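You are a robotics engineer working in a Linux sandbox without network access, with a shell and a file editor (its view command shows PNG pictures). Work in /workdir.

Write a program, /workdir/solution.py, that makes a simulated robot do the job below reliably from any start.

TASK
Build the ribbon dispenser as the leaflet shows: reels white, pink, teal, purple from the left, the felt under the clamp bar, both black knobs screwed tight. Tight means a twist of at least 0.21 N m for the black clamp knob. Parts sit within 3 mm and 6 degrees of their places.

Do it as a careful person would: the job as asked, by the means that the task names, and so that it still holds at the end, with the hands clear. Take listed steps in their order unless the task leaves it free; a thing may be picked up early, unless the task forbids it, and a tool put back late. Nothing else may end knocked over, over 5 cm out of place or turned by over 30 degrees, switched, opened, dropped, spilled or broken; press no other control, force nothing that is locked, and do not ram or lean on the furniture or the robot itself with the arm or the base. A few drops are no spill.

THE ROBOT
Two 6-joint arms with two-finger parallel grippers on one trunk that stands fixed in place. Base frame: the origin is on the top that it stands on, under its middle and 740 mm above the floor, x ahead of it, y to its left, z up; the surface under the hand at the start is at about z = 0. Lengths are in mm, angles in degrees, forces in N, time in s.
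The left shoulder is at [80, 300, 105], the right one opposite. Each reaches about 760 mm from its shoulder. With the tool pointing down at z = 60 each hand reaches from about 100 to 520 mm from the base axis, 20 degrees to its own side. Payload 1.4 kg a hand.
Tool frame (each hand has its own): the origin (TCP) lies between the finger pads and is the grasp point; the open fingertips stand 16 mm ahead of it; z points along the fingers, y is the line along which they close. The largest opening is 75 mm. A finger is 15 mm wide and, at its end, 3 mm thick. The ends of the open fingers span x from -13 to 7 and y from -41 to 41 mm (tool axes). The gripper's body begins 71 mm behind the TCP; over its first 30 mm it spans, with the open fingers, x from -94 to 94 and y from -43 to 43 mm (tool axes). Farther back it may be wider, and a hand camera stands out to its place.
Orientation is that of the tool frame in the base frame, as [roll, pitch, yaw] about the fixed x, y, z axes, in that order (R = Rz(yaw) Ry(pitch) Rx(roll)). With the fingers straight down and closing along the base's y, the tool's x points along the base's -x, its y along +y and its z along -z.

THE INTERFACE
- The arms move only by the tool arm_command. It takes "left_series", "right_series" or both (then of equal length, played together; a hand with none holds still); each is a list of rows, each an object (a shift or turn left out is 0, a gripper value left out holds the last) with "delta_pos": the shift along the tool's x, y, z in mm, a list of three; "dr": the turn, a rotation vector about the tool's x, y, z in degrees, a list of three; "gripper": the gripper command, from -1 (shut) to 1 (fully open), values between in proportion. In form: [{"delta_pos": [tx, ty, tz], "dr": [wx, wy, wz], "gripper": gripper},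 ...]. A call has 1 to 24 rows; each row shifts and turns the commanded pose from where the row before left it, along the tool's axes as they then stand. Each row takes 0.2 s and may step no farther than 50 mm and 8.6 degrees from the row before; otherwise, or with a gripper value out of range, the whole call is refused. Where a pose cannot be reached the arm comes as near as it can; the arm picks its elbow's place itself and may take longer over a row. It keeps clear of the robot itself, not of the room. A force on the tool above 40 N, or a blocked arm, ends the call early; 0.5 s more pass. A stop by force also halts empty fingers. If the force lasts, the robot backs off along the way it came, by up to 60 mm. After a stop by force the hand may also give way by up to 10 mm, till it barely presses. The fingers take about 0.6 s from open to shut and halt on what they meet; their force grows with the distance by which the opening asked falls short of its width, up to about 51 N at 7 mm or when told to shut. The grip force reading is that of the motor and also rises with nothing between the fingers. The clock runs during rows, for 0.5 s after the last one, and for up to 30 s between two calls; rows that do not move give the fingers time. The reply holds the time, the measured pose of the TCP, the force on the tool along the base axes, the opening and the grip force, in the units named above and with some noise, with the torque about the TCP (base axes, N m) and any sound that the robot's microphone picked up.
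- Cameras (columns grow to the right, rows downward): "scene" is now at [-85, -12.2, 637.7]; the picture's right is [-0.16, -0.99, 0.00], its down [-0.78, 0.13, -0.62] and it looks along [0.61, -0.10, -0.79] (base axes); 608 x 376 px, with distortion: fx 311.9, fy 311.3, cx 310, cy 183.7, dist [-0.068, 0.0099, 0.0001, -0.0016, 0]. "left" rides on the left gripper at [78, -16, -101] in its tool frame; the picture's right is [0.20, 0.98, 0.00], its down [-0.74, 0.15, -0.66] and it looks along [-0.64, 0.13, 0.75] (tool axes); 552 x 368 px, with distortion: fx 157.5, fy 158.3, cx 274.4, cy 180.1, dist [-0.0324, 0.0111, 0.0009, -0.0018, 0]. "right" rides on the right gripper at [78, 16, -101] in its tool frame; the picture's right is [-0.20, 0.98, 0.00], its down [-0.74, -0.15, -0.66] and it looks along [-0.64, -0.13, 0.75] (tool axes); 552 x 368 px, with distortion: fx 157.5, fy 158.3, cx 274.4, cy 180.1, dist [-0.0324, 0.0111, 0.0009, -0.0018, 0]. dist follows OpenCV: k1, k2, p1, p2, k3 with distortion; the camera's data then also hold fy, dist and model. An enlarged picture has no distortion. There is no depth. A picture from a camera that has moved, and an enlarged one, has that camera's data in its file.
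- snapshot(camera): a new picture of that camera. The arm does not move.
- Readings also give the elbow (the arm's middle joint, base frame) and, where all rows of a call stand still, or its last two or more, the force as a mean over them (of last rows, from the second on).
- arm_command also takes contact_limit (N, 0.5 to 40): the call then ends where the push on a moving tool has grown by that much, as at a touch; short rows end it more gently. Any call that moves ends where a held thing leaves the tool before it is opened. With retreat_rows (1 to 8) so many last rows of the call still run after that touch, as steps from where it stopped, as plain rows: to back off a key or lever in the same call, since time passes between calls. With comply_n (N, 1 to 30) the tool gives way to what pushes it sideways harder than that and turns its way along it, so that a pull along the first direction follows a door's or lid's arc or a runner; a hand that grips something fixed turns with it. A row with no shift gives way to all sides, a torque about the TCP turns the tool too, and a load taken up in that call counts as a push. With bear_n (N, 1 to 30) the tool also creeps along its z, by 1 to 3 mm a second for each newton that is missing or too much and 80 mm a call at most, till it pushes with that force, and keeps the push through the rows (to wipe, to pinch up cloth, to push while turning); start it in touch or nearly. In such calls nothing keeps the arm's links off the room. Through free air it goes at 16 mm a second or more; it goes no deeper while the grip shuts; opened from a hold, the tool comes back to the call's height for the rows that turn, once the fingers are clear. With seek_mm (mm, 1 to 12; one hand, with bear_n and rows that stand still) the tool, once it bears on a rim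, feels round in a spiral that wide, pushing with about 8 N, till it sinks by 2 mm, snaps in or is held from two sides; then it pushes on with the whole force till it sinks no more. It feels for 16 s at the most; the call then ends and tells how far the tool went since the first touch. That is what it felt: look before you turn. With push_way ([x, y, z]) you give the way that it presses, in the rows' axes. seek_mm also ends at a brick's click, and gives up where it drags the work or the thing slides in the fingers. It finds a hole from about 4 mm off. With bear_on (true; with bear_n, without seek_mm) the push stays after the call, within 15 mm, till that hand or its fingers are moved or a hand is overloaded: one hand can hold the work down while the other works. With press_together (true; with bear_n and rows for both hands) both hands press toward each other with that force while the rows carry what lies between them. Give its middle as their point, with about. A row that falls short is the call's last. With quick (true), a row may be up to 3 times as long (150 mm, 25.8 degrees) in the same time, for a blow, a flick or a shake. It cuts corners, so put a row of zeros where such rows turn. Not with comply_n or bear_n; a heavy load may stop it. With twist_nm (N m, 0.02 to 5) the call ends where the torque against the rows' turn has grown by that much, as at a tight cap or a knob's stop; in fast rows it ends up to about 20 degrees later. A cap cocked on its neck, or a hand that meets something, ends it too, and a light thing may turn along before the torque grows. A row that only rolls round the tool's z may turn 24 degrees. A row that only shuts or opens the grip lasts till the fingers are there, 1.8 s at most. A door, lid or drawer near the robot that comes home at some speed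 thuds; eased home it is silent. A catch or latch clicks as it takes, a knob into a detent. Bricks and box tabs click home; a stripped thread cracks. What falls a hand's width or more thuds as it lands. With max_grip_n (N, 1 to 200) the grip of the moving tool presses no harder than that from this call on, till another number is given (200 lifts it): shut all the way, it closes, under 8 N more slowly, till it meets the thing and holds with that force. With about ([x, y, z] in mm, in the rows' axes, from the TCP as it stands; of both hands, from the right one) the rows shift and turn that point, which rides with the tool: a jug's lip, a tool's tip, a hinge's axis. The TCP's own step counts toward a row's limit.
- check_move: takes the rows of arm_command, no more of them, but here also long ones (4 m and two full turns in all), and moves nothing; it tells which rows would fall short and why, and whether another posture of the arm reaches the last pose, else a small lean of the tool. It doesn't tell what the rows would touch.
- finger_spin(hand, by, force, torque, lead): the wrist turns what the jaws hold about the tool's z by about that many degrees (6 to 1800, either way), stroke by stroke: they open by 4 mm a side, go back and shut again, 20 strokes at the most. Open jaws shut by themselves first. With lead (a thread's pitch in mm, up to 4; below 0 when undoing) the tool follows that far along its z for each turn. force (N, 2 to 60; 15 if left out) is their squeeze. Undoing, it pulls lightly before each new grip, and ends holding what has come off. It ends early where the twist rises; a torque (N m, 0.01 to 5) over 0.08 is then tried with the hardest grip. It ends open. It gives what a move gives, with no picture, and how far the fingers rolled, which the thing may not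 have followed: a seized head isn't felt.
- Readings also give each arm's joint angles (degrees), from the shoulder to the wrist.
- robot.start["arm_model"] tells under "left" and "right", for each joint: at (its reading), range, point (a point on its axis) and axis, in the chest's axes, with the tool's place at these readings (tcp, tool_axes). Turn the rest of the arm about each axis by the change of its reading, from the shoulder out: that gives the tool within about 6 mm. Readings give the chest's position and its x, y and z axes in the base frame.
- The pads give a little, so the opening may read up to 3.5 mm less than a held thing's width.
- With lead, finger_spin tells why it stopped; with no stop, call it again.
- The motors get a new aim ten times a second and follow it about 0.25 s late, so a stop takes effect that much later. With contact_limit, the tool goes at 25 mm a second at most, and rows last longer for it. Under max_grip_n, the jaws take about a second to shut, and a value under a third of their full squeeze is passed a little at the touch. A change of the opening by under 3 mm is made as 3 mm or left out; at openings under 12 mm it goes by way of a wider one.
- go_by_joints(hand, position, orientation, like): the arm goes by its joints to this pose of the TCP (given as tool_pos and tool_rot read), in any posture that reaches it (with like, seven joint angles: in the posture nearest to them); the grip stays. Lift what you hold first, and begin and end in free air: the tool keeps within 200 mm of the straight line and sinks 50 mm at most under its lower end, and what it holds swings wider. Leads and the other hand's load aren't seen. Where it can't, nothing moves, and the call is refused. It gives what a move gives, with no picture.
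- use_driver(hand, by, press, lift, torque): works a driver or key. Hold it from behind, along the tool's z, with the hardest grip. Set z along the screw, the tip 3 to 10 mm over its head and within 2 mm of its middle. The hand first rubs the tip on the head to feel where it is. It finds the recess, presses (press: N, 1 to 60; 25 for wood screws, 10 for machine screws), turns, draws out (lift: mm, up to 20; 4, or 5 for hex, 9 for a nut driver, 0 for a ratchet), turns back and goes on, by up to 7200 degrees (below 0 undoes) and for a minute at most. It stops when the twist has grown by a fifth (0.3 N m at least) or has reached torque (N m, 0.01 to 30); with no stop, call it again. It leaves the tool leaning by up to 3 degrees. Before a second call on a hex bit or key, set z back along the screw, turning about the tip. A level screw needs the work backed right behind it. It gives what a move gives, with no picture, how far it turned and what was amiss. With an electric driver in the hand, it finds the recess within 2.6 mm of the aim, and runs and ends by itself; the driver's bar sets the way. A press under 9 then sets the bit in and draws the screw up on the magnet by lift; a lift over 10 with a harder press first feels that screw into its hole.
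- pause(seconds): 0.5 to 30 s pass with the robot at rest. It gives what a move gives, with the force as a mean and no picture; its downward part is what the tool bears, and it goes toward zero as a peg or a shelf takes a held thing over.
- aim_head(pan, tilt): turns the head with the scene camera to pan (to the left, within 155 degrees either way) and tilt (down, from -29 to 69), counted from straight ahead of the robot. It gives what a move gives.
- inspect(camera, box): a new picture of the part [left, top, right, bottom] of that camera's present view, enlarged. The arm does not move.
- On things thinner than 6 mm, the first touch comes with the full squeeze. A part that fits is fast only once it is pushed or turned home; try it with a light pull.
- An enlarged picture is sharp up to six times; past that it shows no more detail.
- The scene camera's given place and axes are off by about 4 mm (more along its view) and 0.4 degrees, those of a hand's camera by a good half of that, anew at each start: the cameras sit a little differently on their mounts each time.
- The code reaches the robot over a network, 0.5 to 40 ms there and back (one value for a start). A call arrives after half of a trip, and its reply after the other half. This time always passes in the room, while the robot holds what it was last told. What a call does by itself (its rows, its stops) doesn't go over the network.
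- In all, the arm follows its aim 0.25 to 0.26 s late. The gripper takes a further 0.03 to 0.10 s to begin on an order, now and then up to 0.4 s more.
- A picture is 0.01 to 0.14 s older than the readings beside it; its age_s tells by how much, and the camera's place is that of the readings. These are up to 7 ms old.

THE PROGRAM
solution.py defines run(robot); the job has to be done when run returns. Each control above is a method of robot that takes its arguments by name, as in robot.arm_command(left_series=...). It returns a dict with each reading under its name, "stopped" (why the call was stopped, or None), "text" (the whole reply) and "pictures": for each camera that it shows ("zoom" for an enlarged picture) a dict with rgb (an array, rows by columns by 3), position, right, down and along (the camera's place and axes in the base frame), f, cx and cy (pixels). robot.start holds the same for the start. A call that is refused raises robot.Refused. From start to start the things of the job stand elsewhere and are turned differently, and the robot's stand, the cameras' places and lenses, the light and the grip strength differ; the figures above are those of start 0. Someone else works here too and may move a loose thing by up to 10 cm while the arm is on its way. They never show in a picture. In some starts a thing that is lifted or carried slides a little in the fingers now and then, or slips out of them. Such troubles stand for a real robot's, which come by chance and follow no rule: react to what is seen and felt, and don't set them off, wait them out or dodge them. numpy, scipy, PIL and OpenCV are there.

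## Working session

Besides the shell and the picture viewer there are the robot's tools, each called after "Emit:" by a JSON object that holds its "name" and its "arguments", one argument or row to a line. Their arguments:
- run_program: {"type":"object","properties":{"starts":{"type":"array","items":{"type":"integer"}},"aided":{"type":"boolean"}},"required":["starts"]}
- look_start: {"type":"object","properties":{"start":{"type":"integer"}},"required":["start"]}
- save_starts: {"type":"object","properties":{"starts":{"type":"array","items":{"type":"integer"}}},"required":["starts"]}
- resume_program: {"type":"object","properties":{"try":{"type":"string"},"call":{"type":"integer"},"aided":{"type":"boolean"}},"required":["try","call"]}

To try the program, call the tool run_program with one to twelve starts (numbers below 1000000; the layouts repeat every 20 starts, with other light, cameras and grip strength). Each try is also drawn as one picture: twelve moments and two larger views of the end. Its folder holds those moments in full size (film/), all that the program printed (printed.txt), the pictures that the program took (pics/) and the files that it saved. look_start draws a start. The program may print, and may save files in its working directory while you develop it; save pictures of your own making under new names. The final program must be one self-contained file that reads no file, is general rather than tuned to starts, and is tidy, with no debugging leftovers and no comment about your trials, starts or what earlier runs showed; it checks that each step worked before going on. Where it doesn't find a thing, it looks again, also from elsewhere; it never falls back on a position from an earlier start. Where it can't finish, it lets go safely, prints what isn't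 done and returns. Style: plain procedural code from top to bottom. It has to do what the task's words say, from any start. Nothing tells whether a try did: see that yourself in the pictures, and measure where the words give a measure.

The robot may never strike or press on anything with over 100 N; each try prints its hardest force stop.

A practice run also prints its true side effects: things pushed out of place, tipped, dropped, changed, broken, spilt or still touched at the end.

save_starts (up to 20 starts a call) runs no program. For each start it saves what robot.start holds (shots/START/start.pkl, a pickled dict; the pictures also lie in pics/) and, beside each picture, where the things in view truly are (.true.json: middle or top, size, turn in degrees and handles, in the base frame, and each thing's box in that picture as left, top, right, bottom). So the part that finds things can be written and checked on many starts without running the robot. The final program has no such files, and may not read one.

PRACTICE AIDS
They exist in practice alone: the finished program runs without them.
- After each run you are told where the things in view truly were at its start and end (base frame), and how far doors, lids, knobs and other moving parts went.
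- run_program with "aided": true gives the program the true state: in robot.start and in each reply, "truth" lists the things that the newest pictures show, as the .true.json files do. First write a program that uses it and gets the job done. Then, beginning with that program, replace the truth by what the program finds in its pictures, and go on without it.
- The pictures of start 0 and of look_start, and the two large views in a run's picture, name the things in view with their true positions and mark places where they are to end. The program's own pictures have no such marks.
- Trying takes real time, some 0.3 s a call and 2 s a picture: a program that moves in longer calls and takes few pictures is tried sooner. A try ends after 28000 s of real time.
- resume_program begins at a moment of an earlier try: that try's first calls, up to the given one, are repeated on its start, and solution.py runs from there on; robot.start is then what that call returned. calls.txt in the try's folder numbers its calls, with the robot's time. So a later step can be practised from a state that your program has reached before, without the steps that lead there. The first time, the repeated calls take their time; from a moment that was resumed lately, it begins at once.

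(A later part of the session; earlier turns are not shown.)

```bash
cd /workdir && ls && wc -l src/*.py && cat mk.py && cat src/0_head.py src/1_dbg.py src/a_geom.py
```

```text
__pycache__
an1.py
bias.py
cal2.py
cal3.py
cal4.py
cal5.py
cal6.py
cal_base.pkl
cal_base.py
cal_mount.pkl
cal_rack.pkl
calib.py
dev.py
dv.py
ed.py
exp.py
exp_drop.py
exp_felt.py
exp_seek.py
exp_stroke.py
fin.py
fin2.py
inject.py
lib.py
mk.py
mont.py
ms.py
pics
refit.py
runs
shots
show.sh
sl.py
sl2.py
sol_034.py
solution.py
src
src_025
src_029
src_033
st
st.py
start0
t1.py
t2.py
t3.py
tc.py
td.py
tf.py
tk.py
tk2.py
tp.py
tr.py
    9 src/0_head.py
   19 src/1_dbg.py
  145 src/a_geom.py
  123 src/b_parts.py
  181 src/c_fit.py
  157 src/d_arm.py
  111 src/e_look.py
  141 src/f_route.py
  377 src/g_handle.py
   78 src/h_screw.py
  245 src/i_find.py
  131 src/j_main.py
 1717 total
import glob,sys
final = 'final' in sys.argv
out=''
for f in sorted(glob.glob('/workdir/src/*.py')):
    if final and f.endswith('1_dbg.py'): continue
    s=''.join(l for l in open(f) if not (final and l.rstrip().endswith('# DBG')))
    out += s.strip('\n')+'\n\n\n'
open('/workdir/solution.py','w').write(out.rstrip('\n')+'\n')
compile(out,'s','exec'); print(len(out.split('\n')),'lines')
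"""Builds the ribbon dispenser."""
import cv2
import numpy as np
from scipy.spatial import ConvexHull
from scipy.spatial.transform import Rotation

SPACING = 1.5


import os, pickle, time  # DBG
np.set_printoptions(precision=2, suppress=True, linewidth=250)  # DBG
def log(job, *a):  # DBG
    with open('log.txt', 'a') as f: print(f"{job['reply']['t']:6.1f}", *a, file=f)  # DBG
def shot(job, view, bodies, others):  # DBG
    n = job['nshot'] = job.get('nshot', 0) + 1  # DBG
    im = (255 * (view['rgb'][:, :, ::-1] / 255.) ** 0.75).astype(np.uint8)  # DBG
    for b in bodies:  # DBG
        px, nr, w, _ = visible_edges(job['frames'], view, b, others)  # DBG
        if not len(px): continue  # DBG
        m, c = match_edges(view, px, nr, 2)  # DBG
        for p, mm, cc in zip(px, m, c): cv2.circle(im, tuple(int(v) for v in np.round(p * 16)), 10, (0, 255, 0) if abs(mm) < 1.3 and cc > 0.15 else (0, 0, 255), -1, cv2.LINE_AA, 4)  # DBG
    os.makedirs('o', exist_ok=True); cv2.imwrite(f'o/{n:03d}.jpg', im)  # DBG
    pickle.dump(dict(view={k: v for k, v in view.items() if k not in ('smooth', 'distances', 'rgb')}, png=cv2.imencode('.png', view['rgb'])[1], frames=job['frames'], holder=job['holder'], arms=job['arms']), open(f'o/{n:03d}.pkl', 'wb'))  # DBG
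    log(job, '   shot', n)  # DBG
def checkpoint(job, name):  # DBG
    pickle.dump({k: v for k, v in job.items() if k not in ('robot', 'reply', 'mishaps')}, open(f'cp_{name}.pkl', 'wb')); log(job, 'CHECKPOINT', name)  # DBG
def restore(robot, path):  # DBG
    job = pickle.load(open('/workdir/runs/' + path, 'rb')); job['robot'] = robot; job['mishaps'] = (Failed, robot.Refused); job['nshot'] = 0; take_reading(job, robot.start); return job  # DBG
# ---------------------------------------------------------------- poses

def pose(position=(0, 0, 0), x=0.0, y=0.0, z=0.0):
    """A 4x4 pose: turned about the fixed x, y and z axes (degrees), then shifted."""
    T = np.eye(4)
    T[:3, :3] = Rotation.from_euler("xyz", [x, y, z], degrees=True).as_matrix()
    T[:3, 3] = position
    return T


def inv(T):
    return np.linalg.inv(T)


def carry(T, points):
    return np.asarray(points, float) @ T[:3, :3].T + T[:3, 3]


def moved(T, shift):
    """T shifted along the axes that it is given in."""
    return pose(shift) @ T


def nudged(T, step):
    """T shifted and turned in its own axes by [mm, mm, mm, degrees, degrees, degrees]."""
    D = np.eye(4)
    D[:3, :3] = cv2.Rodrigues(np.radians(np.asarray(step[3:], float)))[0]
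    D[:3, 3] = step[:3]
    return T @ D


def step_between(A, B):
    """The step that nudges A to B."""
    D = inv(A) @ B
    return np.r_[D[:3, 3], Rotation.from_matrix(D[:3, :3]).as_rotvec(degrees=True)]


def heading(T):
    return np.degrees(np.arctan2(T[1, 0], T[0, 0]))


def lean(T):
    return np.degrees(np.arccos(np.clip(T[2, 2], -1, 1)))


def unit(v):
    v = np.asarray(v, float)
    return v / (np.linalg.norm(v, axis=-1, keepdims=True) + 1e-12)


# ---------------------------------------------------------------- shapes
# A shape lists edge samples, round sides (whose outline depends on the viewer) and convex solids (which hide
# what lies behind them). An edge sample is a row: point, tangent, the normals of its two faces, weight.

def edge(a, b, face1, face2, weight=1.0, margin=0.7):
    a, b = np.asarray(a, float), np.asarray(b, float)
    length = np.linalg.norm(b - a)
    count = max(2, int(length / SPACING))
    along = np.linspace(margin, length - margin, count)[:, None]
    rest = np.r_[unit(b - a), unit(face1), unit(face2), weight]
    return np.c_[a + along * unit(b - a), np.tile(rest, (count, 1))]


def ring(centre, radius, face, hole=False, weight=1.0):
    """A circular edge of a flat face with the normal `face`."""
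    face = unit(face)
    u = unit(np.cross(face, np.roll(face, 1)))
    count = max(20, int(2 * np.pi * radius / SPACING))
    angle = np.arange(count)[:, None] * 2 * np.pi / count
    out = np.cos(angle) * u + np.sin(angle) * np.cross(face, u)
    faces = np.tile(face, (count, 1))
    return np.c_[centre + radius * out, np.cross(face, out), faces, faces if hole else out, np.full(count, weight)]


def solid(points):
    """The bounding planes and corners of the convex hull of points."""
    points = np.asarray(points, float)
    planes = ConvexHull(points).equations
    return planes[np.unique(planes.round(4), axis=0, return_index=True)[1]], points


def prism(outline, low, high, axis):
    """The two copies of a flat outline at low and high along axis."""
    outline = np.asarray(outline, float)
    return [np.insert(outline, axis, level, axis=1) for level in (low, high)]


def prism_edges(outline, low, high, axis, weights=(1.0, 1.0), ribs=()):
    """The edges of a prism: both outlines and the ribs at the listed corners. The outline runs anticlockwise."""
    outline = np.asarray(outline, float)
    run = np.roll(outline, -1, axis=0) - outline
    sides = np.insert(np.c_[run[:, 1], -run[:, 0]], axis, 0, axis=1)
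    ends = prism(outline, low, high, axis)
    rows = [edge(ends[0][i], ends[1][i], sides[i - 1], sides[i]) for i in ribs]
    for corners, sign, weight in zip(ends, (-1, 1), weights):
        for i in range(len(outline) if weight else 0):
            rows.append(edge(corners[i - 1], corners[i], sign * np.eye(3)[axis], sides[i - 1], weight))
    return rows


def rectangle(half_x, half_y, x=0.0, y=0.0):
    return np.array([(-half_x, -half_y), (half_x, -half_y), (half_x, half_y), (-half_x, half_y)]) + (x, y)


def circle(radius, x=0.0, y=0.0, count=20):
    angle = np.arange(count) * 2 * np.pi / count
    return np.c_[x + radius * np.cos(angle), y + radius * np.sin(angle)]


def shape(edges=(), solids=(), rounds=()):
    return {"edges": np.vstack([np.zeros((0, 13)), *edges]), "rounds": list(rounds),
            "solids": [solid(np.vstack(points)) for points in solids]}


def outline_samples(form, eye):
    """The edge samples of a shape that face a viewer at eye (in the shape's axes)."""
    rows = [form["edges"]]
    for start, end, radius, weight in form["rounds"]:
        axis = unit(np.subtract(end, start))
        toward = eye - start - axis * np.dot(eye - start, axis)
        distance = np.linalg.norm(toward)
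        if distance > 1.5 * radius:
            toward, cosine = toward / distance, radius / distance
            for sign in (-1, 1):
                out = cosine * toward + sign * np.sqrt(1 - cosine ** 2) * np.cross(axis, toward)
                rows.append(edge(start + radius * out, end + radius * out, toward, -toward, weight, 0.3))
    rows = np.vstack(rows)
    sight = unit(eye - rows[:, :3])
    facing = np.c_[np.sum(sight * rows[:, 6:9], axis=1), np.sum(sight * rows[:, 9:12], axis=1)]
    rows = rows.copy()
    crease = (facing.min(axis=1) > 0) & (np.sum(rows[:, 6:9] * rows[:, 9:12], axis=1) < 0.99)
    rows[crease, 12] *= 0.4
    return rows[facing.max(axis=1) > 0.03]


def hidden_by(planes, eye, points, grown):
    """Which sight lines from eye to points pass through a convex solid, grown by so many mm."""
    start = planes[:, :3] @ eye + planes[:, 3] - grown
    slope = (points - eye) @ planes[:, :3].T
    crossing = -start / np.where(np.abs(slope) < 1e-9, 1e-9, slope)
    enter = np.where(slope < 0, crossing, 0).max(axis=1)
    leave = np.where(slope >= 0, crossing, 1).min(axis=1)
    return np.maximum(enter, 0) < np.minimum(leave, 1)
```

```bash
cd /workdir && cat src/b_parts.py src/c_fit.py
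```

```text
# ---------------------------------------------------------------- the parts (mm)
# Every part's x points away from the robot and its y to the left, as the part sits in the finished dispenser.

UP = np.array([0.0, 0.0, 1.0])
BASE_TOP, SLOT_X, SLOT_PITCH = 24.0, 29.8, 43.4
STUD_X, STUD_Y, STUD_TOP = -54.2, 104.0, 50.0
THICKNESS = {"felt": 5.0, "bar": 8.0}
CLAMP_TOP = BASE_TOP + THICKNESS["felt"] + THICKNESS["bar"]
TAB, UPRIGHT_TOP, AXLE_HEIGHT = 12.0, 78.0, 59.0
KNOB_HEIGHT, REEL_RADIUS = 13.0, 26.0
BOARD_TOP, BATTEN_TOP = 8.0, 16.0
BOARDS = ("base", "rack", "tray")
REEL_ORDER = ("white", "pink", "teal", "purple")
PARTS = ("felt", "bar", "knob 1", "knob 2", *(f"upright {k}" for k in range(1, 6)), *REEL_ORDER)

# The leaflet's steps: what is put in, and its seat on the base.
STEPS = [("felt", pose((STUD_X, 0, BASE_TOP))), ("bar", pose((STUD_X, 0, BASE_TOP + THICKNESS["felt"]))),
         *(("knob", pose((STUD_X, y, CLAMP_TOP))) for y in (STUD_Y, -STUD_Y)),
         *(("upright", pose((SLOT_X, k * SLOT_PITCH, BASE_TOP - TAB))) for k in range(-2, 3)),
         *((name, pose((SLOT_X, (1.5 - k) * SLOT_PITCH, BASE_TOP - TAB + AXLE_HEIGHT))) for k, name in enumerate(REEL_ORDER))]

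# How far a seated part can be from its seat (mm along and degrees about x, y, z).
PLAY = {"felt": (1, 1, 0.5, 0.2, 1, 0.4), "bar": (0.5, 0.5, 0.3, 0.1, 0.3, 0.2), "knob": (0.3, 0.3, 0.3, 0.5, 0.5, 0.1),
        "upright": (0.4, 0.3, 0.1, 1.5, 0.5, 0.4), "reel": (0.7, 1, 0.5, 2, 0.1, 2)}


def base_shape():
    outline = rectangle(77.15, 124.65)
    edges, rounds = prism_edges(outline, 0, BASE_TOP, 2, (0, 0.4)), []
    for k in range(-2, 3):
        rim = prism(rectangle(30.3, 6.3, SLOT_X, k * SLOT_PITCH), 0, BASE_TOP, 2)[1]
        edges += [edge(rim[i - 1], rim[i], UP, UP) for i in range(4)]
    for side in (-1, 1):
        tip = np.array([STUD_X, side * STUD_Y, STUD_TOP])
        edges.append(ring(tip, 2.0, UP, hole=True, weight=0.5))
        rounds.append((tip - 12 * UP, tip - 2 * UP, 3.0, 2.0))
    return shape(edges, [prism(outline, 0, BASE_TOP, 2)], rounds)


def strip_shape(thickness):
    outline = rectangle(11, 118)
    edges = prism_edges(outline, 0, thickness, 2, (0.7, 1), range(4))
    edges += [ring((0, side * STUD_Y, thickness), 3.7, UP, hole=True, weight=2) for side in (-1, 1)]
    return shape(edges, [prism(outline, 0, thickness, 2)])


def upright_shape():
    half = [(29.75, 0), (29.75, 12.45), (39.7, 12.45), (39.7, 44.7), (21.85, UPRIGHT_TOP), (9, UPRIGHT_TOP), (4.1, 70), (4.1, 55.5)]
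    mirrored = [(-x, z) for x, z in half[::-1]]
    pieces = [half[:2] + mirrored[-2:], half[2:4] + [(33.9, 55.5), (-33.9, 55.5)] + mirrored[-4:-2], half[3:], mirrored[:5]]
    return shape(prism_edges(half + mirrored, -5.84, 5.84, 1, ribs=range(16)), [prism(p, -5.84, 5.84, 1) for p in pieces])


def reel_shape():
    axis = np.array([0.0, 1.0, 0.0])
    edges, rounds = [], [(-10 * axis, 10 * axis, 23.4, 1.0)]
    solids = [prism(circle(23.4), -13.5, 13.5, 1)]
    for out in (axis, -axis):
        edges += [ring(15.1 * out, REEL_RADIUS, out), ring(13.5 * out, REEL_RADIUS, -out, weight=0.7)]
        rounds.append((15.5 * out, 20 * out, 3.4, 1.0))
        solids.append(prism(circle(REEL_RADIUS, count=32), 13.5 * out[1], 15.1 * out[1], 1))
    return shape(edges, solids, rounds)


def knob_shape():
    top = KNOB_HEIGHT * UP
    edges = [ring(top, 13.6, UP), ring(0 * UP, 13.6, -UP, weight=0.6), ring(top, 3.27, UP, hole=True, weight=2)]
    return shape(edges, [prism(circle(13.6), 0, KNOB_HEIGHT, 2)], [(0 * UP, top, 13.6, 1.0)])


def rack_shape():
    """The board on which the strips lie, on battens, and the uprights stand, in a slotted block."""
    board, block = rectangle(115, 134.7), rectangle(45, 110, 55)
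    edges = prism_edges(board, 0, BOARD_TOP, 2, (0, 0.5))
    edges[2][:, 12] *= 0.2
    return shape(edges, [prism(board, 0, BOARD_TOP, 2), prism(block, 0, 16, 2)])


def tray_shape():
    board = rectangle(100, 125)
    return shape(prism_edges(board, 0, BOARD_TOP, 2, (0, 0.5)), [prism(board, 0, BOARD_TOP, 2)])


def finger_shape(side):
    """A finger, with y counted from its pad."""
    flip, near = np.array([1, side, 1.0]), (1, 0, 0)
    lines = [((5.7, 3.45, 13), (5.75, 7.7, -11)), ((5.95, 9.2, -15.5), (5.8, 24, -50.5)), ((-10.5, 0.25, 10.9), (-32, 1.05, -13.4))]
    edges = [edge(flip * start, flip * end, near, near) for start, end in lines]
    levels = [(16, -7, 0.2, 3), (-13, -37, 1.2, 7.5), (-53, -85, 2.5, 25), (-72, -92, 3, 25)]
    slices = [flip * [(x, y, z) for x in (far, 5.7) for y in (inner, outer)] for z, far, inner, outer in levels]
    return shape(edges, [slices[:2], slices[1:]])


def camera_shape(side):
    """The hand's camera on its stalk."""
    stalk = [prism(rectangle(7, 7, 90, -18 * side), -130, -120, 2)[0], prism(rectangle(7, 7, -12), -165, -145, 2)[0]]
    return shape(solids=[prism(rectangle(17, 15, 87, -18 * side), -128, -98, 2), stalk])


SHAPES = {"base": base_shape(), "felt": strip_shape(THICKNESS["felt"]), "bar": strip_shape(THICKNESS["bar"]),
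          "upright": upright_shape(), "reel": reel_shape(), "knob": knob_shape(), "rack": rack_shape(),
          "tray": tray_shape()}
MIDDLES = {kind: np.mean([points.mean(axis=0) for _, points in form["solids"]], axis=0) for kind, form in SHAPES.items()}
STUDS_AND_BACKDROP = shape(solids=[*(prism(circle(3, STUD_X, y, 4), 0, STUD_TOP, 2) for y in (-STUD_Y, STUD_Y)),
                                   prism([(155, 0), (500, 0), (500, 270), (350, 270)], -220, 220, 1),
                                   prism(rectangle(150, 600, 330), 0, 75, 2)])
SIDE = {"left": 1, "right": -1}
FINGERS = {side: finger_shape(side) for side in (-1, 1)}
PALM = shape(solids=[prism(rectangle(51, 45, -44), -101, -66, 2), prism(circle(36, -44, count=12), -250, -100, 2)])
SHOULDER_X, SHOULDER_Y = 60.0, 300.0
FEET = shape(solids=[prism(circle(60, count=8), 0, 60, 2),
                     *(prism(rectangle(37, 101, SHOULDER_X, y), 0, 5, 2) for y in (-SHOULDER_Y, SHOULDER_Y))])
SHOULDERS = shape(solids=[prism(circle(38, SHOULDER_X, y, 12), 0, 30, 2) + prism(circle(62, SHOULDER_X, y, 12), 75, 140, 2)
                          for y in (-SHOULDER_Y, SHOULDER_Y)])
CAMERAS = {hand: camera_shape(side) for hand, side in SIDE.items()}


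def resting(kind, x=0.0, y=0.0):
    """A part turned about its y and tipped about x, with its middle over the origin and its lowest point at z = 0."""
    T = pose(x=x) @ pose(y=y) @ pose(-MIDDLES[kind])
    return moved(T, (0, 0, -min(carry(T, points)[:, 2].min() for _, points in SHAPES[kind]["solids"])))


# ---------------------------------------------------------------- pictures and fitting shapes to them
# Poses are chains of named frames and fixed transforms. A view is a picture with its camera's chain. A body is a
# shape with its chain. Fitting changes the named frames until the bodies' edges lie on the pictures' edges.

def chained(frames, chain):
    T = np.eye(4)
    for link in chain:
        T = T @ (frames[link] if isinstance(link, str) else link)
    return T


def camera_pose(picture):
    T = np.eye(4)
    axes = np.c_[picture["right"], picture["down"], picture["along"]]
    T[:3, :3] = Rotation.from_matrix(axes).as_matrix()
    T[:3, 3] = picture["position"]
    return T


def make_view(picture, chain):
    rgb = np.ascontiguousarray(picture["rgb"][:, :, :3])
    return {"chain": chain, "rgb": rgb, "smooth": cv2.GaussianBlur(rgb.astype(np.float32), (0, 0), 0.8),
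            "focal": np.array([picture["f"], picture.get("fy", picture["f"])], float),
            "centre": np.array([picture["cx"], picture["cy"]], float) - 0.5,
            "dist": np.array(picture.get("dist", np.zeros(5)), float), "size": np.array(rgb.shape[1::-1])}


def project(view, points):
    """Pixels of points given in the camera's axes."""
    xy = np.clip(points[:, :2] / np.maximum(points[:, 2:], 1.0), -3, 3)
    k1, k2, p1, p2, k3 = view["dist"]
    x, y = xy.T
    r2 = x * x + y * y
    gain = 1 + r2 * (k1 + r2 * (k2 + r2 * k3))
    bent = np.c_[x * gain + 2 * p1 * x * y + p2 * (r2 + 2 * x * x), y * gain + 2 * p2 * x * y + p1 * (r2 + 2 * y * y)]
    return bent * view["focal"] + view["centre"]


def sample(image, pixels):
    pixels = np.asarray(pixels, np.float32)
    return cv2.remap(image, pixels[..., 0], pixels[..., 1], cv2.INTER_LINEAR, borderMode=cv2.BORDER_REPLICATE)


def edge_distances(view):
    """For each of 12 edge directions, how far every pixel is from an edge of about that direction."""
    if "distances" not in view:
        level = cv2.GaussianBlur(np.log(view["smooth"] + 20), (0, 0), 0.8)
        gx, gy = cv2.Scharr(level, cv2.CV_32F, 1, 0) / 32, cv2.Scharr(level, cv2.CV_32F, 0, 1) / 32
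        best = np.argmax(gx ** 2 + gy ** 2, axis=2)[:, :, None]
        gx, gy = np.take_along_axis(gx, best, 2)[:, :, 0], np.take_along_axis(gy, best, 2)[:, :, 0]
        low = max(0.018, 3 * np.median(np.hypot(gx, gy))) * 1e4
        found = cv2.Canny((gx * 1e4).astype(np.int16), (gy * 1e4).astype(np.int16), low, 1.6 * low, L2gradient=True)
        direction = np.degrees(np.arctan2(gy, gx))
        maps = []
        for k in range(12):
            fitting = (found > 0) & (np.abs((direction - 15 * k + 90) % 180 - 90) < 17)
            distance = cv2.distanceTransform((~fitting).astype(np.uint8), cv2.DIST_L2, 3)
            maps.append(np.pad(np.minimum(distance, 99), 1, constant_values=99))
        view["distances"] = np.array(maps)
    return view["distances"]


def visible_edges(frames, view, body, scenery, free=()):
    """A body's visible edge samples in a view: pixels, normals, weights and the pixels' slopes by the free frames."""
    camera, T = chained(frames, view["chain"]), chained(frames, body["chain"])
    rows = outline_samples(body["shape"], carry(inv(T), camera[:3, 3]))
    world = carry(T, rows[:, :3])
    local = carry(inv(camera), world)
    pixels = project(view, local)
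    keep = (local[:, 2] > 20) & np.all((pixels > 2) & (pixels < view["size"] - 3), axis=1)
    for other in [body] + [b for b in scenery if b["name"] != body["name"] and b["spares"] != view["chain"][0]]:
        if not keep.any():
            break
        back = inv(chained(frames, other["chain"]))
        for planes, _ in other["shape"]["solids"]:
            grown = -0.15 if other is body else other["halo"]
            keep[keep] = ~hidden_by(planes, carry(back, camera[:3, 3]), carry(back, world[keep]), grown)
    rows, world, local, pixels = rows[keep], world[keep], local[keep], pixels[keep]
    run = project(view, local + 0.1 * rows[:, 3:6] @ (camera[:3, :3].T @ T[:3, :3]).T) - pixels
    weights = rows[:, 12] * np.minimum(1, np.linalg.norm(run, axis=1) * 10 * SPACING / 5)
    by_point = np.stack([project(view, local + 0.01 * camera[k, :3]) - pixels for k in range(3)], axis=2) * 100
    slopes = np.zeros((len(rows), 2, 6 * len(free)))
    for chain, sign in ((body["chain"], 1), (view["chain"], -1)):
        for i, link in enumerate(chain):
            if isinstance(link, str) and link in free:
                F, k = chained(frames, chain[:i + 1]), 6 * list(free).index(link)
                swing = np.radians(np.cross(F[:3, :3].T, (world - F[:3, 3])[:, None]))
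                slopes[:, :, k:k + 3] += sign * by_point @ F[:3, :3]
                slopes[:, :, k + 3:k + 6] += sign * by_point @ swing.transpose(0, 2, 1)
    return pixels, unit(run[:, ::-1] * (1, -1)), weights, slopes


def match_edges(view, pixels, normals, reach):
    """For each sample, how far along its normal the likeliest picture edge lies, and how clear that edge is."""
    steps = np.arange(-reach - 2, reach + 3)
    lines = pixels[:, None] + steps[:, None] * normals[:, None]
    along = 1.3 * (normals[:, ::-1] * (1, -1))[:, None]
    colours = (sample(view["smooth"], lines - along) + sample(view["smooth"], lines)
               + sample(view["smooth"], lines + along)) / 3
    change = (colours[:, 2:] - colours[:, :-2]) / (colours.mean(axis=(1, 2), keepdims=True) + 20)
    strength = np.linalg.norm(change, axis=2)
    before, middle, after = strength[:, :-2], strength[:, 1:-1], strength[:, 2:]
    clear = np.where((middle >= before) & (middle > after), np.clip((middle - 0.03) / 0.15, 0, 1), 0)
    merit = clear * (1 + np.minimum(middle, 1)) * np.exp(-(steps[2:-2] / reach) ** 2)
    at = np.arange(len(pixels)), merit.argmax(axis=1)
    bend = np.minimum(before[at] - 2 * middle[at] + after[at], -1e-6)
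    return steps[2:-2][at[1]] + np.clip(0.5 * (before[at] - after[at]) / bend, -0.5, 0.5), clear[at]


def search(frames, views, bodies, scenery, spreads, tries=3000):
    """Coarse fit: an annealed random search over the frames named in spreads. Returns the share of edges met."""
    random = np.random.default_rng(0)
    sigma = np.concatenate(list(spreads.values()))
    tables = []
    for view in views:
        seen = [visible_edges(frames, view, body, scenery, spreads) for body in bodies]
        pixels, normals, weights, slopes = (np.concatenate(part) for part in zip(*seen))
        if weights.sum() > 5:
            pick = np.searchsorted(np.cumsum(weights), np.linspace(0.002, 0.998, 160) * weights.sum())
            turn = np.round(np.degrees(np.arctan2(normals[pick, 1], normals[pick, 0])) / 15).astype(int) % 12
            tables.append((edge_distances(view), pixels[pick], turn, slopes[pick] * sigma, weights.sum()))
    if not tables:
        return 0.0
    _, sway, ways = np.linalg.svd(np.vstack([t[3].reshape(-1, len(sigma)) for t in tables]), full_matrices=False)
    sway = sway / np.sqrt(160 * len(tables)) + 1e-6
    guesses = random.normal(size=(tries, len(sigma))) * 1.2
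    guesses[0] = 0
    blur = max(3.0, 0.25 * np.sqrt(np.sum(sway[:3] ** 2)))
    while True:
        score = 0.0
        for distances, pixels, turn, slopes, weight in tables:
            spots = (guesses @ (slopes @ ways.T).reshape(-1, len(sigma)).T).reshape(len(guesses), -1, 2) + pixels + 1.5
            column = np.clip(spots[..., 0], 0, distances.shape[2] - 1).astype(int)
            row = np.clip(spots[..., 1], 0, distances.shape[1] - 1).astype(int)
            score = score + weight * np.mean(1 / (1 + (distances[turn, row, column] / blur) ** 2), axis=1)
        score = score / sum(t[4] for t in tables)
        order = np.argsort(0.004 * np.sum(guesses ** 2, axis=1) - score)
        if blur < 1.3:
            break
        best = guesses[order[:tries // 40]]
        jitter = np.minimum(0.6, 0.9 * blur / sway) * random.uniform(0.2, 1, size=(14 * len(best), 1))
        guesses = np.vstack([best, np.repeat(best, 14, axis=0) + jitter * random.normal(size=jitter.shape)])
        blur *= 0.82
    for name, step in zip(spreads, (guesses[order[0]] @ ways * sigma).reshape(-1, 6)):
        frames[name] = nudged(frames[name], step)
    return score[order[0]]


def refine(frames, views, bodies, scenery, spreads, expected, reaches=(6, 4, 3, 2, 2)):
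    """Fine fit by robust least squares, drawn toward the expected frames. Returns each body's share of edges met."""
    prior = 1 / np.concatenate(list(spreads.values())) ** 2
    for reach in reaches:
        slopes, misses, weights, met = [np.zeros((0, len(prior)))], [[]], [[]], {b["name"]: [0, 0] for b in bodies}
        for view in views:
            for body in bodies:
                pixels, normals, weight, slope = visible_edges(frames, view, body, scenery, spreads)
                if len(pixels):
                    miss, clear = match_edges(view, pixels, normals, reach)
                    slopes.append(np.einsum("ni,nij->nj", normals, slope))
                    misses.append(miss)
                    weights.append(weight * clear)
                    met[body["name"]][0] += np.sum(weight * (clear > 0.15) * (np.abs(miss) < 1.3))
                    met[body["name"]][1] += np.sum(weight)
        slopes, misses, weights = np.vstack(slopes), np.concatenate(misses), np.concatenate(weights)
        drift = np.concatenate([step_between(expected[name], frames[name]) for name in spreads])
        step = np.zeros(len(prior))
        for width in (0.5 * reach, 0.35 * reach, 0.3 * reach):
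            trust = 0.25 * weights / (1 + ((misses - slopes @ step) / width) ** 2)
            normal = slopes.T @ (slopes * trust[:, None]) + np.diag(prior)
            step = np.linalg.solve(normal, slopes.T @ (trust * misses) - prior * drift)
        for name, part in zip(spreads, step.reshape(-1, 6)):
            frames[name] = nudged(frames[name], part)
    doubt = dict(zip(spreads, np.sqrt(np.diag(np.linalg.inv(normal))).reshape(-1, 6)))
    return {name: good / max(total, 15) for name, (good, total) in met.items()}, doubt


def make_body(name, form, chain, halo=1.0, spares=None):
    """A body hides what lies behind it or within its halo, except from the camera that it spares."""
    return {"name": name, "shape": form, "chain": chain, "halo": halo, "spares": spares}
```

```bash
cd /workdir && cat src/d_arm.py src/e_look.py src/f_route.py
```

```text
# ---------------------------------------------------------------- the arms
# Readings come from the motors and differ from the true pose. Each arm keeps an estimate of that difference (six
# joint offsets and a shift), which is renewed whenever its camera has placed the hand. Goals are true poses.

JOINTS = [0, 1, 3, 4, 5, 6]
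OFFSET_SPREAD = np.array([1, 1, 1, 1.5, 1.5, 1.5, 3, 3, 3]) ** 2


class Failed(Exception):
    """A step of the job did not work."""


def make_arm(start, hand):
    model, chest = start["arm_model"][hand], np.array(start["chest position"])
    rest = pose(model["tcp"] + chest)
    rest[:3, :3] = Rotation.from_matrix(np.transpose(model["tool_axes"])).as_matrix()
    return {"at": np.array(model["at"])[JOINTS], "range": np.array(model["range"])[JOINTS], "rest": rest,
            "point": np.array(model["point"])[JOINTS] + chest, "axis": unit(np.array(model["axis"])[JOINTS]),
            "offsets": np.zeros(9), "aim": pose(start[hand + "_tool_pos"], *start[hand + "_tool_rot"])}


def forward(arm, joints):
    """The tool's pose at these joint angles, its slopes by them (mm and degrees a degree), and the joints' places."""
    T, axes, points = np.eye(4), [], []
    for axis, point, angle in zip(arm["axis"], arm["point"], joints - arm["at"]):
        axes.append(T[:3, :3] @ axis)
        points.append(carry(T, point))
        turn = np.eye(4)
        turn[:3, :3] = cv2.Rodrigues(axis * np.radians(angle))[0]
        turn[:3, 3] = point - turn[:3, :3] @ point
        T = T @ turn
    T = T @ arm["rest"]
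    return T, np.vstack([np.radians(np.cross(axes, T[:3, 3] - points)).T, np.transpose(axes)]), np.array(points)


def gap(A, B):
    """The shift and turn from A to B along the base's axes."""
    return np.r_[B[:3, 3] - A[:3, 3], np.degrees(cv2.Rodrigues(B[:3, :3] @ A[:3, :3].T)[0].ravel())]


def bridged(A, shift_and_turn):
    """A shifted and turned along the base's axes."""
    return nudged(A, (np.reshape(shift_and_turn, (2, 3)) @ A[:3, :3]).ravel())


def solve_joints(arm, goal, joints=None):
    """Joint angles for a pose, and the least room (degrees) that they leave; far below 0 if it is out of reach."""
    joints = np.array(arm["at"] if joints is None else joints, float)
    weight = np.array([1, 1, 1, 4, 4, 4.0])
    for _ in range(40):
        T, slopes, _ = forward(arm, joints)
        miss, slopes = gap(T, goal) * weight, slopes * weight[:, None]
        if np.linalg.norm(miss) < 0.02:
            room = np.minimum(joints - arm["range"][:, 0], arm["range"][:, 1] - joints)
            return joints, np.min(room - (0, 0, 22, 0, 0, 0))
        step = np.linalg.solve(slopes.T @ slopes + 0.01 * np.eye(6), slopes.T @ miss)
        joints += step * min(1, 20 / np.abs(step).max())
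        joints[2] = max(joints[2], 4)
    return joints, -100.0


def offset_slopes(arm, joints):
    return np.c_[forward(arm, joints)[1], np.eye(6, 3)]


def take_reading(job, reply):
    job["reply"] = reply
    for hand, arm in job["arms"].items():
        arm["read"] = pose(reply[hand + "_tool_pos"], *reply[hand + "_tool_rot"])
        arm["joints"] = np.array(reply[hand + "_joint angles"])[JOINTS]
        arm["opening"] = reply[hand + "_gripper_width"]
        job["frames"][hand] = bridged(arm["read"], offset_slopes(arm, arm["joints"]) @ arm["offsets"])
    return reply


def learn_offsets(job, hand):
    """Renew the arm's offsets so that they explain where its camera has just placed the hand."""
    arm = job["arms"][hand]
    slopes = offset_slopes(arm, arm["joints"])
    miss = gap(arm["read"], job["frames"][hand]) - slopes @ arm["offsets"]
    spread = slopes * OFFSET_SPREAD
    arm["offsets"] += spread.T @ np.linalg.solve(spread @ slopes.T + 1e-6 * np.eye(6), miss)


def as_read(arm, goal):
    """The reading at which the tool truly is at goal."""
    joints = solve_joints(arm, goal, arm["joints"])[0] - arm["offsets"][:6]
    return bridged(goal, -offset_slopes(arm, joints) @ arm["offsets"])


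def rows_between(A, B, stride, turn=7.0):
    whole = gap(A, B)
    count = int(max(1, np.ceil(np.linalg.norm(whole[:3]) / stride), np.ceil(np.linalg.norm(whole[3:]) / turn)))
    stations = [bridged(A, whole * k / count) for k in range(count + 1)]
    steps = [step_between(a, b) for a, b in zip(stations, stations[1:])]
    return [{"delta_pos": s[:3].tolist(), "dr": s[3:].tolist()} for s in steps]


def grip_value(opening):
    return float(np.clip(opening / 37.5 - 1, -1, 1))


def lifted(arm, T, height, tilt):
    """T raised to height, with the fingers tilted away from the shoulder by so many degrees more."""
    outward = unit((T[:3, 3] - arm["point"][0]) * (1, 1, 0))
    return bridged(T, np.r_[0, 0, max(0, height - T[2, 3]), tilt * np.cross(outward, UP)])


def within_reach(arm, aim):
    """The aim, tilted as little as it takes to keep the joints off their ends."""
    for tilt in range(0, 31, 3):
        tilted = lifted(arm, aim, aim[2, 3], tilt)
        if solve_joints(arm, tilted, arm["joints"])[1] > 0.5:
            return tilted
    return aim


def send(job, hand, aims, stride=30.0, opening=None):
    """Lead the commanded pose through aims (as read). Returns why the arm stopped short, or None."""
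    arm, rows = job["arms"][hand], []
    for aim in aims:
        aim = within_reach(arm, aim)
        rows += rows_between(arm["aim"], aim, stride)
        arm["aim"] = aim
    if opening is not None:
        rows[0]["gripper"] = grip_value(opening)
    for first in range(0, len(rows), 24):
        reply = take_reading(job, job["robot"].arm_command(**{hand + "_series": rows[first:first + 24]}))
        log(job, 'send', hand, len(rows), 'at', job["frames"][hand][:3, 3], 'lag', gap(arm["read"], arm["aim"]), 'F', reply[hand + "_contact_force"], 'w', arm["opening"], reply["stopped"] or '', [l for l in reply["text"].split("\n") if not l.startswith(('left_','right_','chest','head','t:'))] or '')  # DBG
        if reply["stopped"] or "out of reach" in reply["text"]:
            arm["aim"] = arm["read"]
            return reply["stopped"] or "out of reach"
    if np.linalg.norm(gap(arm["read"], arm["aim"])[:3]) > 22:
        rows, arm["aim"] = rows_between(arm["aim"], arm["read"], 40), arm["read"]
        take_reading(job, job["robot"].arm_command(**{hand + "_series": rows}))
        return "held back"
    return None


def move(job, hand, *goals, **options):
    """Move through true poses."""
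    arm = job["arms"][hand]
    return send(job, hand, [as_read(arm, goal) for goal in goals], **options)


def set_grip(job, hand, opening, force=200):
    rows = [{"gripper": grip_value(opening)}]
    reply = take_reading(job, job["robot"].arm_command(**{hand + "_series": rows}, max_grip_n=force))
    log(job, 'grip', hand, opening, '->', reply[hand + "_gripper_width"], reply[hand + "_grasp_force"], 'F', reply[hand + "_contact_force"], reply["stopped"] or '')  # DBG
    return job["arms"][hand]["opening"]


def pointing(position, yaw=0.0, tilt=0.0):
    """A tool pose: fingers down, closing along y and the camera at -x; then tilted forward and turned by yaw."""
    return pose(position, y=-tilt, z=yaw) @ np.diag([-1.0, 1, -1, 1])


# ---------------------------------------------------------------- looking at the things

def kind_of(name):
    return "reel" if name in REEL_ORDER else name.split()[0]


def body_of(job, name):
    """A part as a body. It lies by itself, sits on the base, or is in a hand, where it may have slipped."""
    holder = job["holder"].get(name)
    chain = [holder, "slip", name] if holder in SIDE else [holder, name] if holder else [name]
    return make_body(name, SHAPES[kind_of(name)], chain, -0.3 if name in BOARDS else 0.3)


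def place_of(job, name):
    return chained(job["frames"], body_of(job, name)["chain"])


def hand_over(job, name, holder):
    """From now on the part moves with holder (None: it lies by itself)."""
    T = place_of(job, name)
    job["frames"][name] = inv(job["frames"][holder]) @ T if holder else T
    job["holder"][name], job["frames"]["slip"] = holder, np.eye(4)


def tool_for(job, name, T):
    """The pose of the tool that brings the held part to T."""
    return T @ inv(job["frames"]["slip"] @ job["frames"][name])


def load_of(job, hand):
    return [name for name, holder in job["holder"].items() if holder == hand]


def fingers_of(job, hand, opening=None):
    half = (opening or job["arms"][hand]["opening"]) / 2
    return [make_body(f"{hand} finger {side}", FINGERS[side], [hand, pose((0, side * half, 0))]) for side in (-1, 1)]


def scenery(job):
    """Everything that may hide an edge from a camera."""
    bodies = [body_of(job, name) for name in job["holder"]] + [make_body("robot", form, []) for form in (FEET, SHOULDERS)]
    for hand, arm in job["arms"].items():
        points, cube = forward(arm, arm["joints"])[2], np.vstack(prism(circle(38, count=8), -34, 34, 2))
        links = shape(solids=[(points[k] + cube, points[k + 1] + cube) for k in (0, 1, 2)])
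        bodies += fingers_of(job, hand) + [make_body("palm", PALM, [hand], 2.0), make_body("arm", links, [], 1.0, hand),
                                           make_body("camera", CAMERAS[hand], [hand], 1.0, hand)]
    return bodies


def corners_of(job, *names):
    return np.vstack([carry(place_of(job, n), points) for n in names for _, points in SHAPES[kind_of(n)]["solids"]])


def look(job, camera, points=None, margin=8.0):
    """A new view: the camera's whole picture, or an enlarged one around points (with a margin in mm)."""
    whole = job["whole"][camera]
    if points is None:
        return make_view(job["robot"].snapshot(camera=camera)["pictures"][camera], whole["chain"])
    local = carry(inv(chained(job["frames"], whole["chain"])), points)
    local[:, 2] = np.maximum(local[:, 2], 20)
    pixels, room = project(whole, local), margin * whole["focal"] / local[:, 2:]
    low, high = np.clip([(pixels - room).min(axis=0), (pixels + room).max(axis=0)], 0, whole["size"])
    half = np.maximum((high - low) / 2, whole["size"] / 11)
    middle = np.clip((low + high) / 2, half, whole["size"] - half)
    box = [int(v) for v in np.r_[middle - half, middle + half]]
    return make_view(job["robot"].inspect(camera=camera, box=box)["pictures"]["zoom"], whole["chain"])


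def fit(job, views, names, spreads, coarse=()):
    """Fit the frames in spreads to the named parts' edges. Each (frame, parts) in coarse is searched for first."""
    frames = job["frames"]
    seats = {name: STEPS[step][1] for name, step in job["done"].items() if name in names and name not in spreads}
    spreads = {name: np.array(spread, float) for name, spread in {**spreads, **{n: PLAY[kind_of(n)] for n in seats}}.items()}
    expected, others = {**frames, **seats}, scenery(job)
    for frame, parts in coarse:
        search(frames, views, [body_of(job, n) for n in parts], others, {frame: spreads[frame]})
    met, doubt = refine(frames, views, [body_of(job, n) for n in names], others, spreads, expected)
    log(job, 'fit', {k: round(float(v), 2) for k, v in met.items()}, *[f"{k}: {step_between(expected[k], frames[k])} +-{doubt[k]}" for k in spreads if k not in seats])  # DBG
    for view in views: shot(job, view, [body_of(job, n) for n in names], others)  # DBG
    for hand in job["arms"]:
        if hand in spreads:
            learn_offsets(job, hand)
    return met


def calibrate_mount(job, hand):
    """Place the hand's camera on the hand by looking at the open fingers. Returns whether they were seen well."""
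    frames, mount = job["frames"], hand + " mount"
    view = look(job, hand, carry(frames[hand], [(6, y, z) for y in (-58, 58) for z in (16, -45)]), 3)
    spreads, expected = {mount: np.array([2.5, 2.5, 4.5, 0.2, 0.2, 0.2])}, dict(frames)
    search(frames, [view], fingers_of(job, hand), [], spreads)
    met = refine(frames, [view], fingers_of(job, hand), [], spreads, expected)[0]
    log(job, 'mount', hand, met, step_between(expected[mount], frames[mount]))  # DBG
    shot(job, view, fingers_of(job, hand), [])  # DBG
    if min(met.values()) < 0.75:
        frames[mount] = expected[mount]
    return min(met.values()) >= 0.75


def begin(robot):
    start = robot.start
    job = {"robot": robot, "frames": {"scene": camera_pose(start["pictures"]["scene"])}, "holder": {}, "done": {},
           "arms": {hand: make_arm(start, hand) for hand in SIDE}, "mishaps": (Failed, robot.Refused, ValueError),
           "whole": {"scene": make_view(start["pictures"]["scene"], ["scene"])}}
    take_reading(job, start)
    for hand in SIDE:
        job["frames"][hand + " mount"] = inv(job["frames"][hand]) @ camera_pose(start["pictures"][hand])
        job["whole"][hand] = make_view(start["pictures"][hand], [hand, hand + " mount"])
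    return job


# ---------------------------------------------------------------- keeping clear

DIRECTIONS = np.vstack([np.eye(3), *(carry(pose(y=-rise), (1, 0, 0)) @ pose(z=turn)[:3, :3]
                                     for rise in (0, 25, 45, 65) for turn in range(0, 360, 45))])


def solids_of(frames, bodies):
    """The bodies' convex solids in the robot's frame: planes, corners, and extents along x, y, z and other directions."""
    found = []
    for body in bodies:
        T = chained(frames, body["chain"])
        for planes, points in body["shape"]["solids"]:
            points = carry(T, points)
            extents = points @ DIRECTIONS.T
            found.append((planes @ inv(T), points, extents.min(axis=0), extents.max(axis=0)))
    return found


def obstacles(job, hand, without=()):
    names = [name for name, holder in job["holder"].items() if holder != hand and name not in without]
    bodies = [body_of(job, name) for name in names]
    if "base" in names:
        bodies += [make_body("backdrop", STUDS_AND_BACKDROP, ["base"]), make_body("feet", FEET, [])]
    return solids_of(job["frames"], bodies)


def separation(solids, others, least=30.0):
    """The least distance between two sets of solids, counted up to least. It is negative where they overlap."""
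    for planes, points, low, high in solids:
        for other_planes, other_points, other_low, other_high in others:
            apart = max(np.max(low - other_high), np.max(other_low - high))
            if apart < least:
                apart = max(apart, np.max((other_points @ planes[:, :3].T).min(axis=0) + planes[:, 3]),
                            np.max((points @ other_planes[:, :3].T).min(axis=0) + other_planes[:, 3]))
                least = min(least, apart)
    return least


def clearance(job, hand, poses, others, opening=None, floor=True):
    """The least distance of the hand and its load at these poses from the other solids, and from the table."""
    load = [body_of(job, name) for name in load_of(job, hand)]
    bodies = fingers_of(job, hand, opening) + [make_body("", form, [hand]) for form in (PALM, CAMERAS[hand])] + load
    solids = [found for T in poses for found in solids_of({**job["frames"], hand: T}, bodies)]
    return separation(solids, others, min([30.0] + [low[2] for _, _, low, _ in solids if floor]))


def least_room(arm, poses):
    """The least room that the joints have left at these poses."""
    joints, rooms = None, []
    for T in poses:
        joints, room = solve_joints(arm, T, joints)
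        rooms.append(room)
        if room < -50:
            break
    return min(rooms)


def stations(A, B, stride=25.0):
    whole = gap(A, B)
    count = int(max(np.linalg.norm(whole[:3]) / stride, np.linalg.norm(whole[3:]) / 12)) + 1
    return [bridged(A, whole * k / count) for k in range(count + 1)]


def pushed_out(T):
    """T moved straight away from the nearer shoulder, if it is close to that."""
    outward = (T[:3, 3] - (SHOULDER_X, np.copysign(SHOULDER_Y, T[1, 3]), 0)) * (1, 1, 0)
    return moved(T, unit(outward) * max(0, 175 - np.linalg.norm(outward)))


def clear_of_robot(job, hand, T):
    """Whether the hand can come down to T. Close to a shoulder, the robot is asked."""
    if np.allclose(pushed_out(T), T):
        return True
    arm, above = job["arms"][hand], moved(T, (0, 0, 45))
    way = [arm["aim"], pointing((260, SHOULDER_Y * SIDE[hand], 130), 0, 12), pushed_out(above), above, T]
    rows = [row for A, B in zip(way, way[1:]) for row in rows_between(A, B, 1000, 360)]
    answer = job["robot"].check_move(**{hand + "_series": rows})["text"]
    log(job, 'check', step_between(pointing((0, 0, 0)), T)[3:], answer[:150])  # DBG
    return "every row is in reach" in answer


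def halfway(arm, A, B):
    """The pose midway between A and B, turned as it is when the joints have gone half their way."""
    M = forward(arm, (solve_joints(arm, A)[0] + solve_joints(arm, B)[0]) / 2)[0]
    M[:3, 3] = (A[:3, 3] + B[:3, 3]) / 2
    return M


def plan_way(job, hand, goal, opening):
    """The corners of the lowest way across to above goal that is clear of everything."""
    arm, start, others = job["arms"][hand], job["frames"][hand], obstacles(job, hand)
    opening, shoulders = max(opening or 0, arm["opening"]), solids_of({}, [make_body("robot", SHOULDERS, [])])
    best = None
    for height in min(start[2, 3], goal[2, 3]) + np.arange(0, 150, 15):
        for tilt in (0, 12, 25):
            A, B = lifted(arm, start, height, tilt), lifted(arm, goal, height, tilt)
            corners = [A, pushed_out(A), halfway(arm, pushed_out(A), pushed_out(B)), pushed_out(B), B]
            legs = [stations(a, b) for a, b in zip(corners, corners[1:])]
            room = least_room(arm, sum(legs, []))
            clear = min(clearance(job, hand, sum(legs, []), others, opening),
                        clearance(job, hand, legs[1] + legs[2], shoulders, opening) + 16)
            merit = min(clear, 16) + 0.5 * min(room, 3) - 0.01 * height - 0.01 * tilt
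            if best is None or merit > best[0]:
                best = merit, corners, clear, room
            if room >= 3:
                break
        if best[2] >= 16 and best[3] >= 3:
            break
    log(job, 'travel', hand, 'z', round(best[1][0][2, 3]), round(best[1][-1][2, 3]), 'clear', round(best[2], 1), 'room', round(best[3], 1))  # DBG
    return best[1]


def travel(job, hand, goal, opening=None):
    """Go up, across and down to goal."""
    arm = job["arms"][hand]
    for _ in range(3):
        start, way = job["frames"][hand], plan_way(job, hand, goal, opening)
        stop = move(job, hand, lifted(arm, start, min(start[2, 3] + 25, way[0][2, 3]), 0), *way, goal, opening=opening)
        if stop is None:
            return
        if stop != "out of reach":
            break
    raise Failed(f"the {hand} arm was stopped on its way")


def reach(job, hand, goal, tolerance=1.0, stride=8.0, tries=3):
    """Go straight to a goal nearby, and make up for what the arm trails."""
    arm = job["arms"][hand]
    for _ in range(tries):
        if send(job, hand, [bridged(arm["aim"], gap(job["frames"][hand], goal))], stride):
            raise Failed(f"the {hand} hand met something")
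        if np.linalg.norm(gap(job["frames"][hand], goal)[:3]) < tolerance:
            break


def park(job, hand):
    spot = pointing((135, 490 * SIDE[hand], 150), 35 * SIDE[hand], 8)
    if np.linalg.norm(gap(job["frames"][hand], spot)) > 40:
        travel(job, hand, spot)
```

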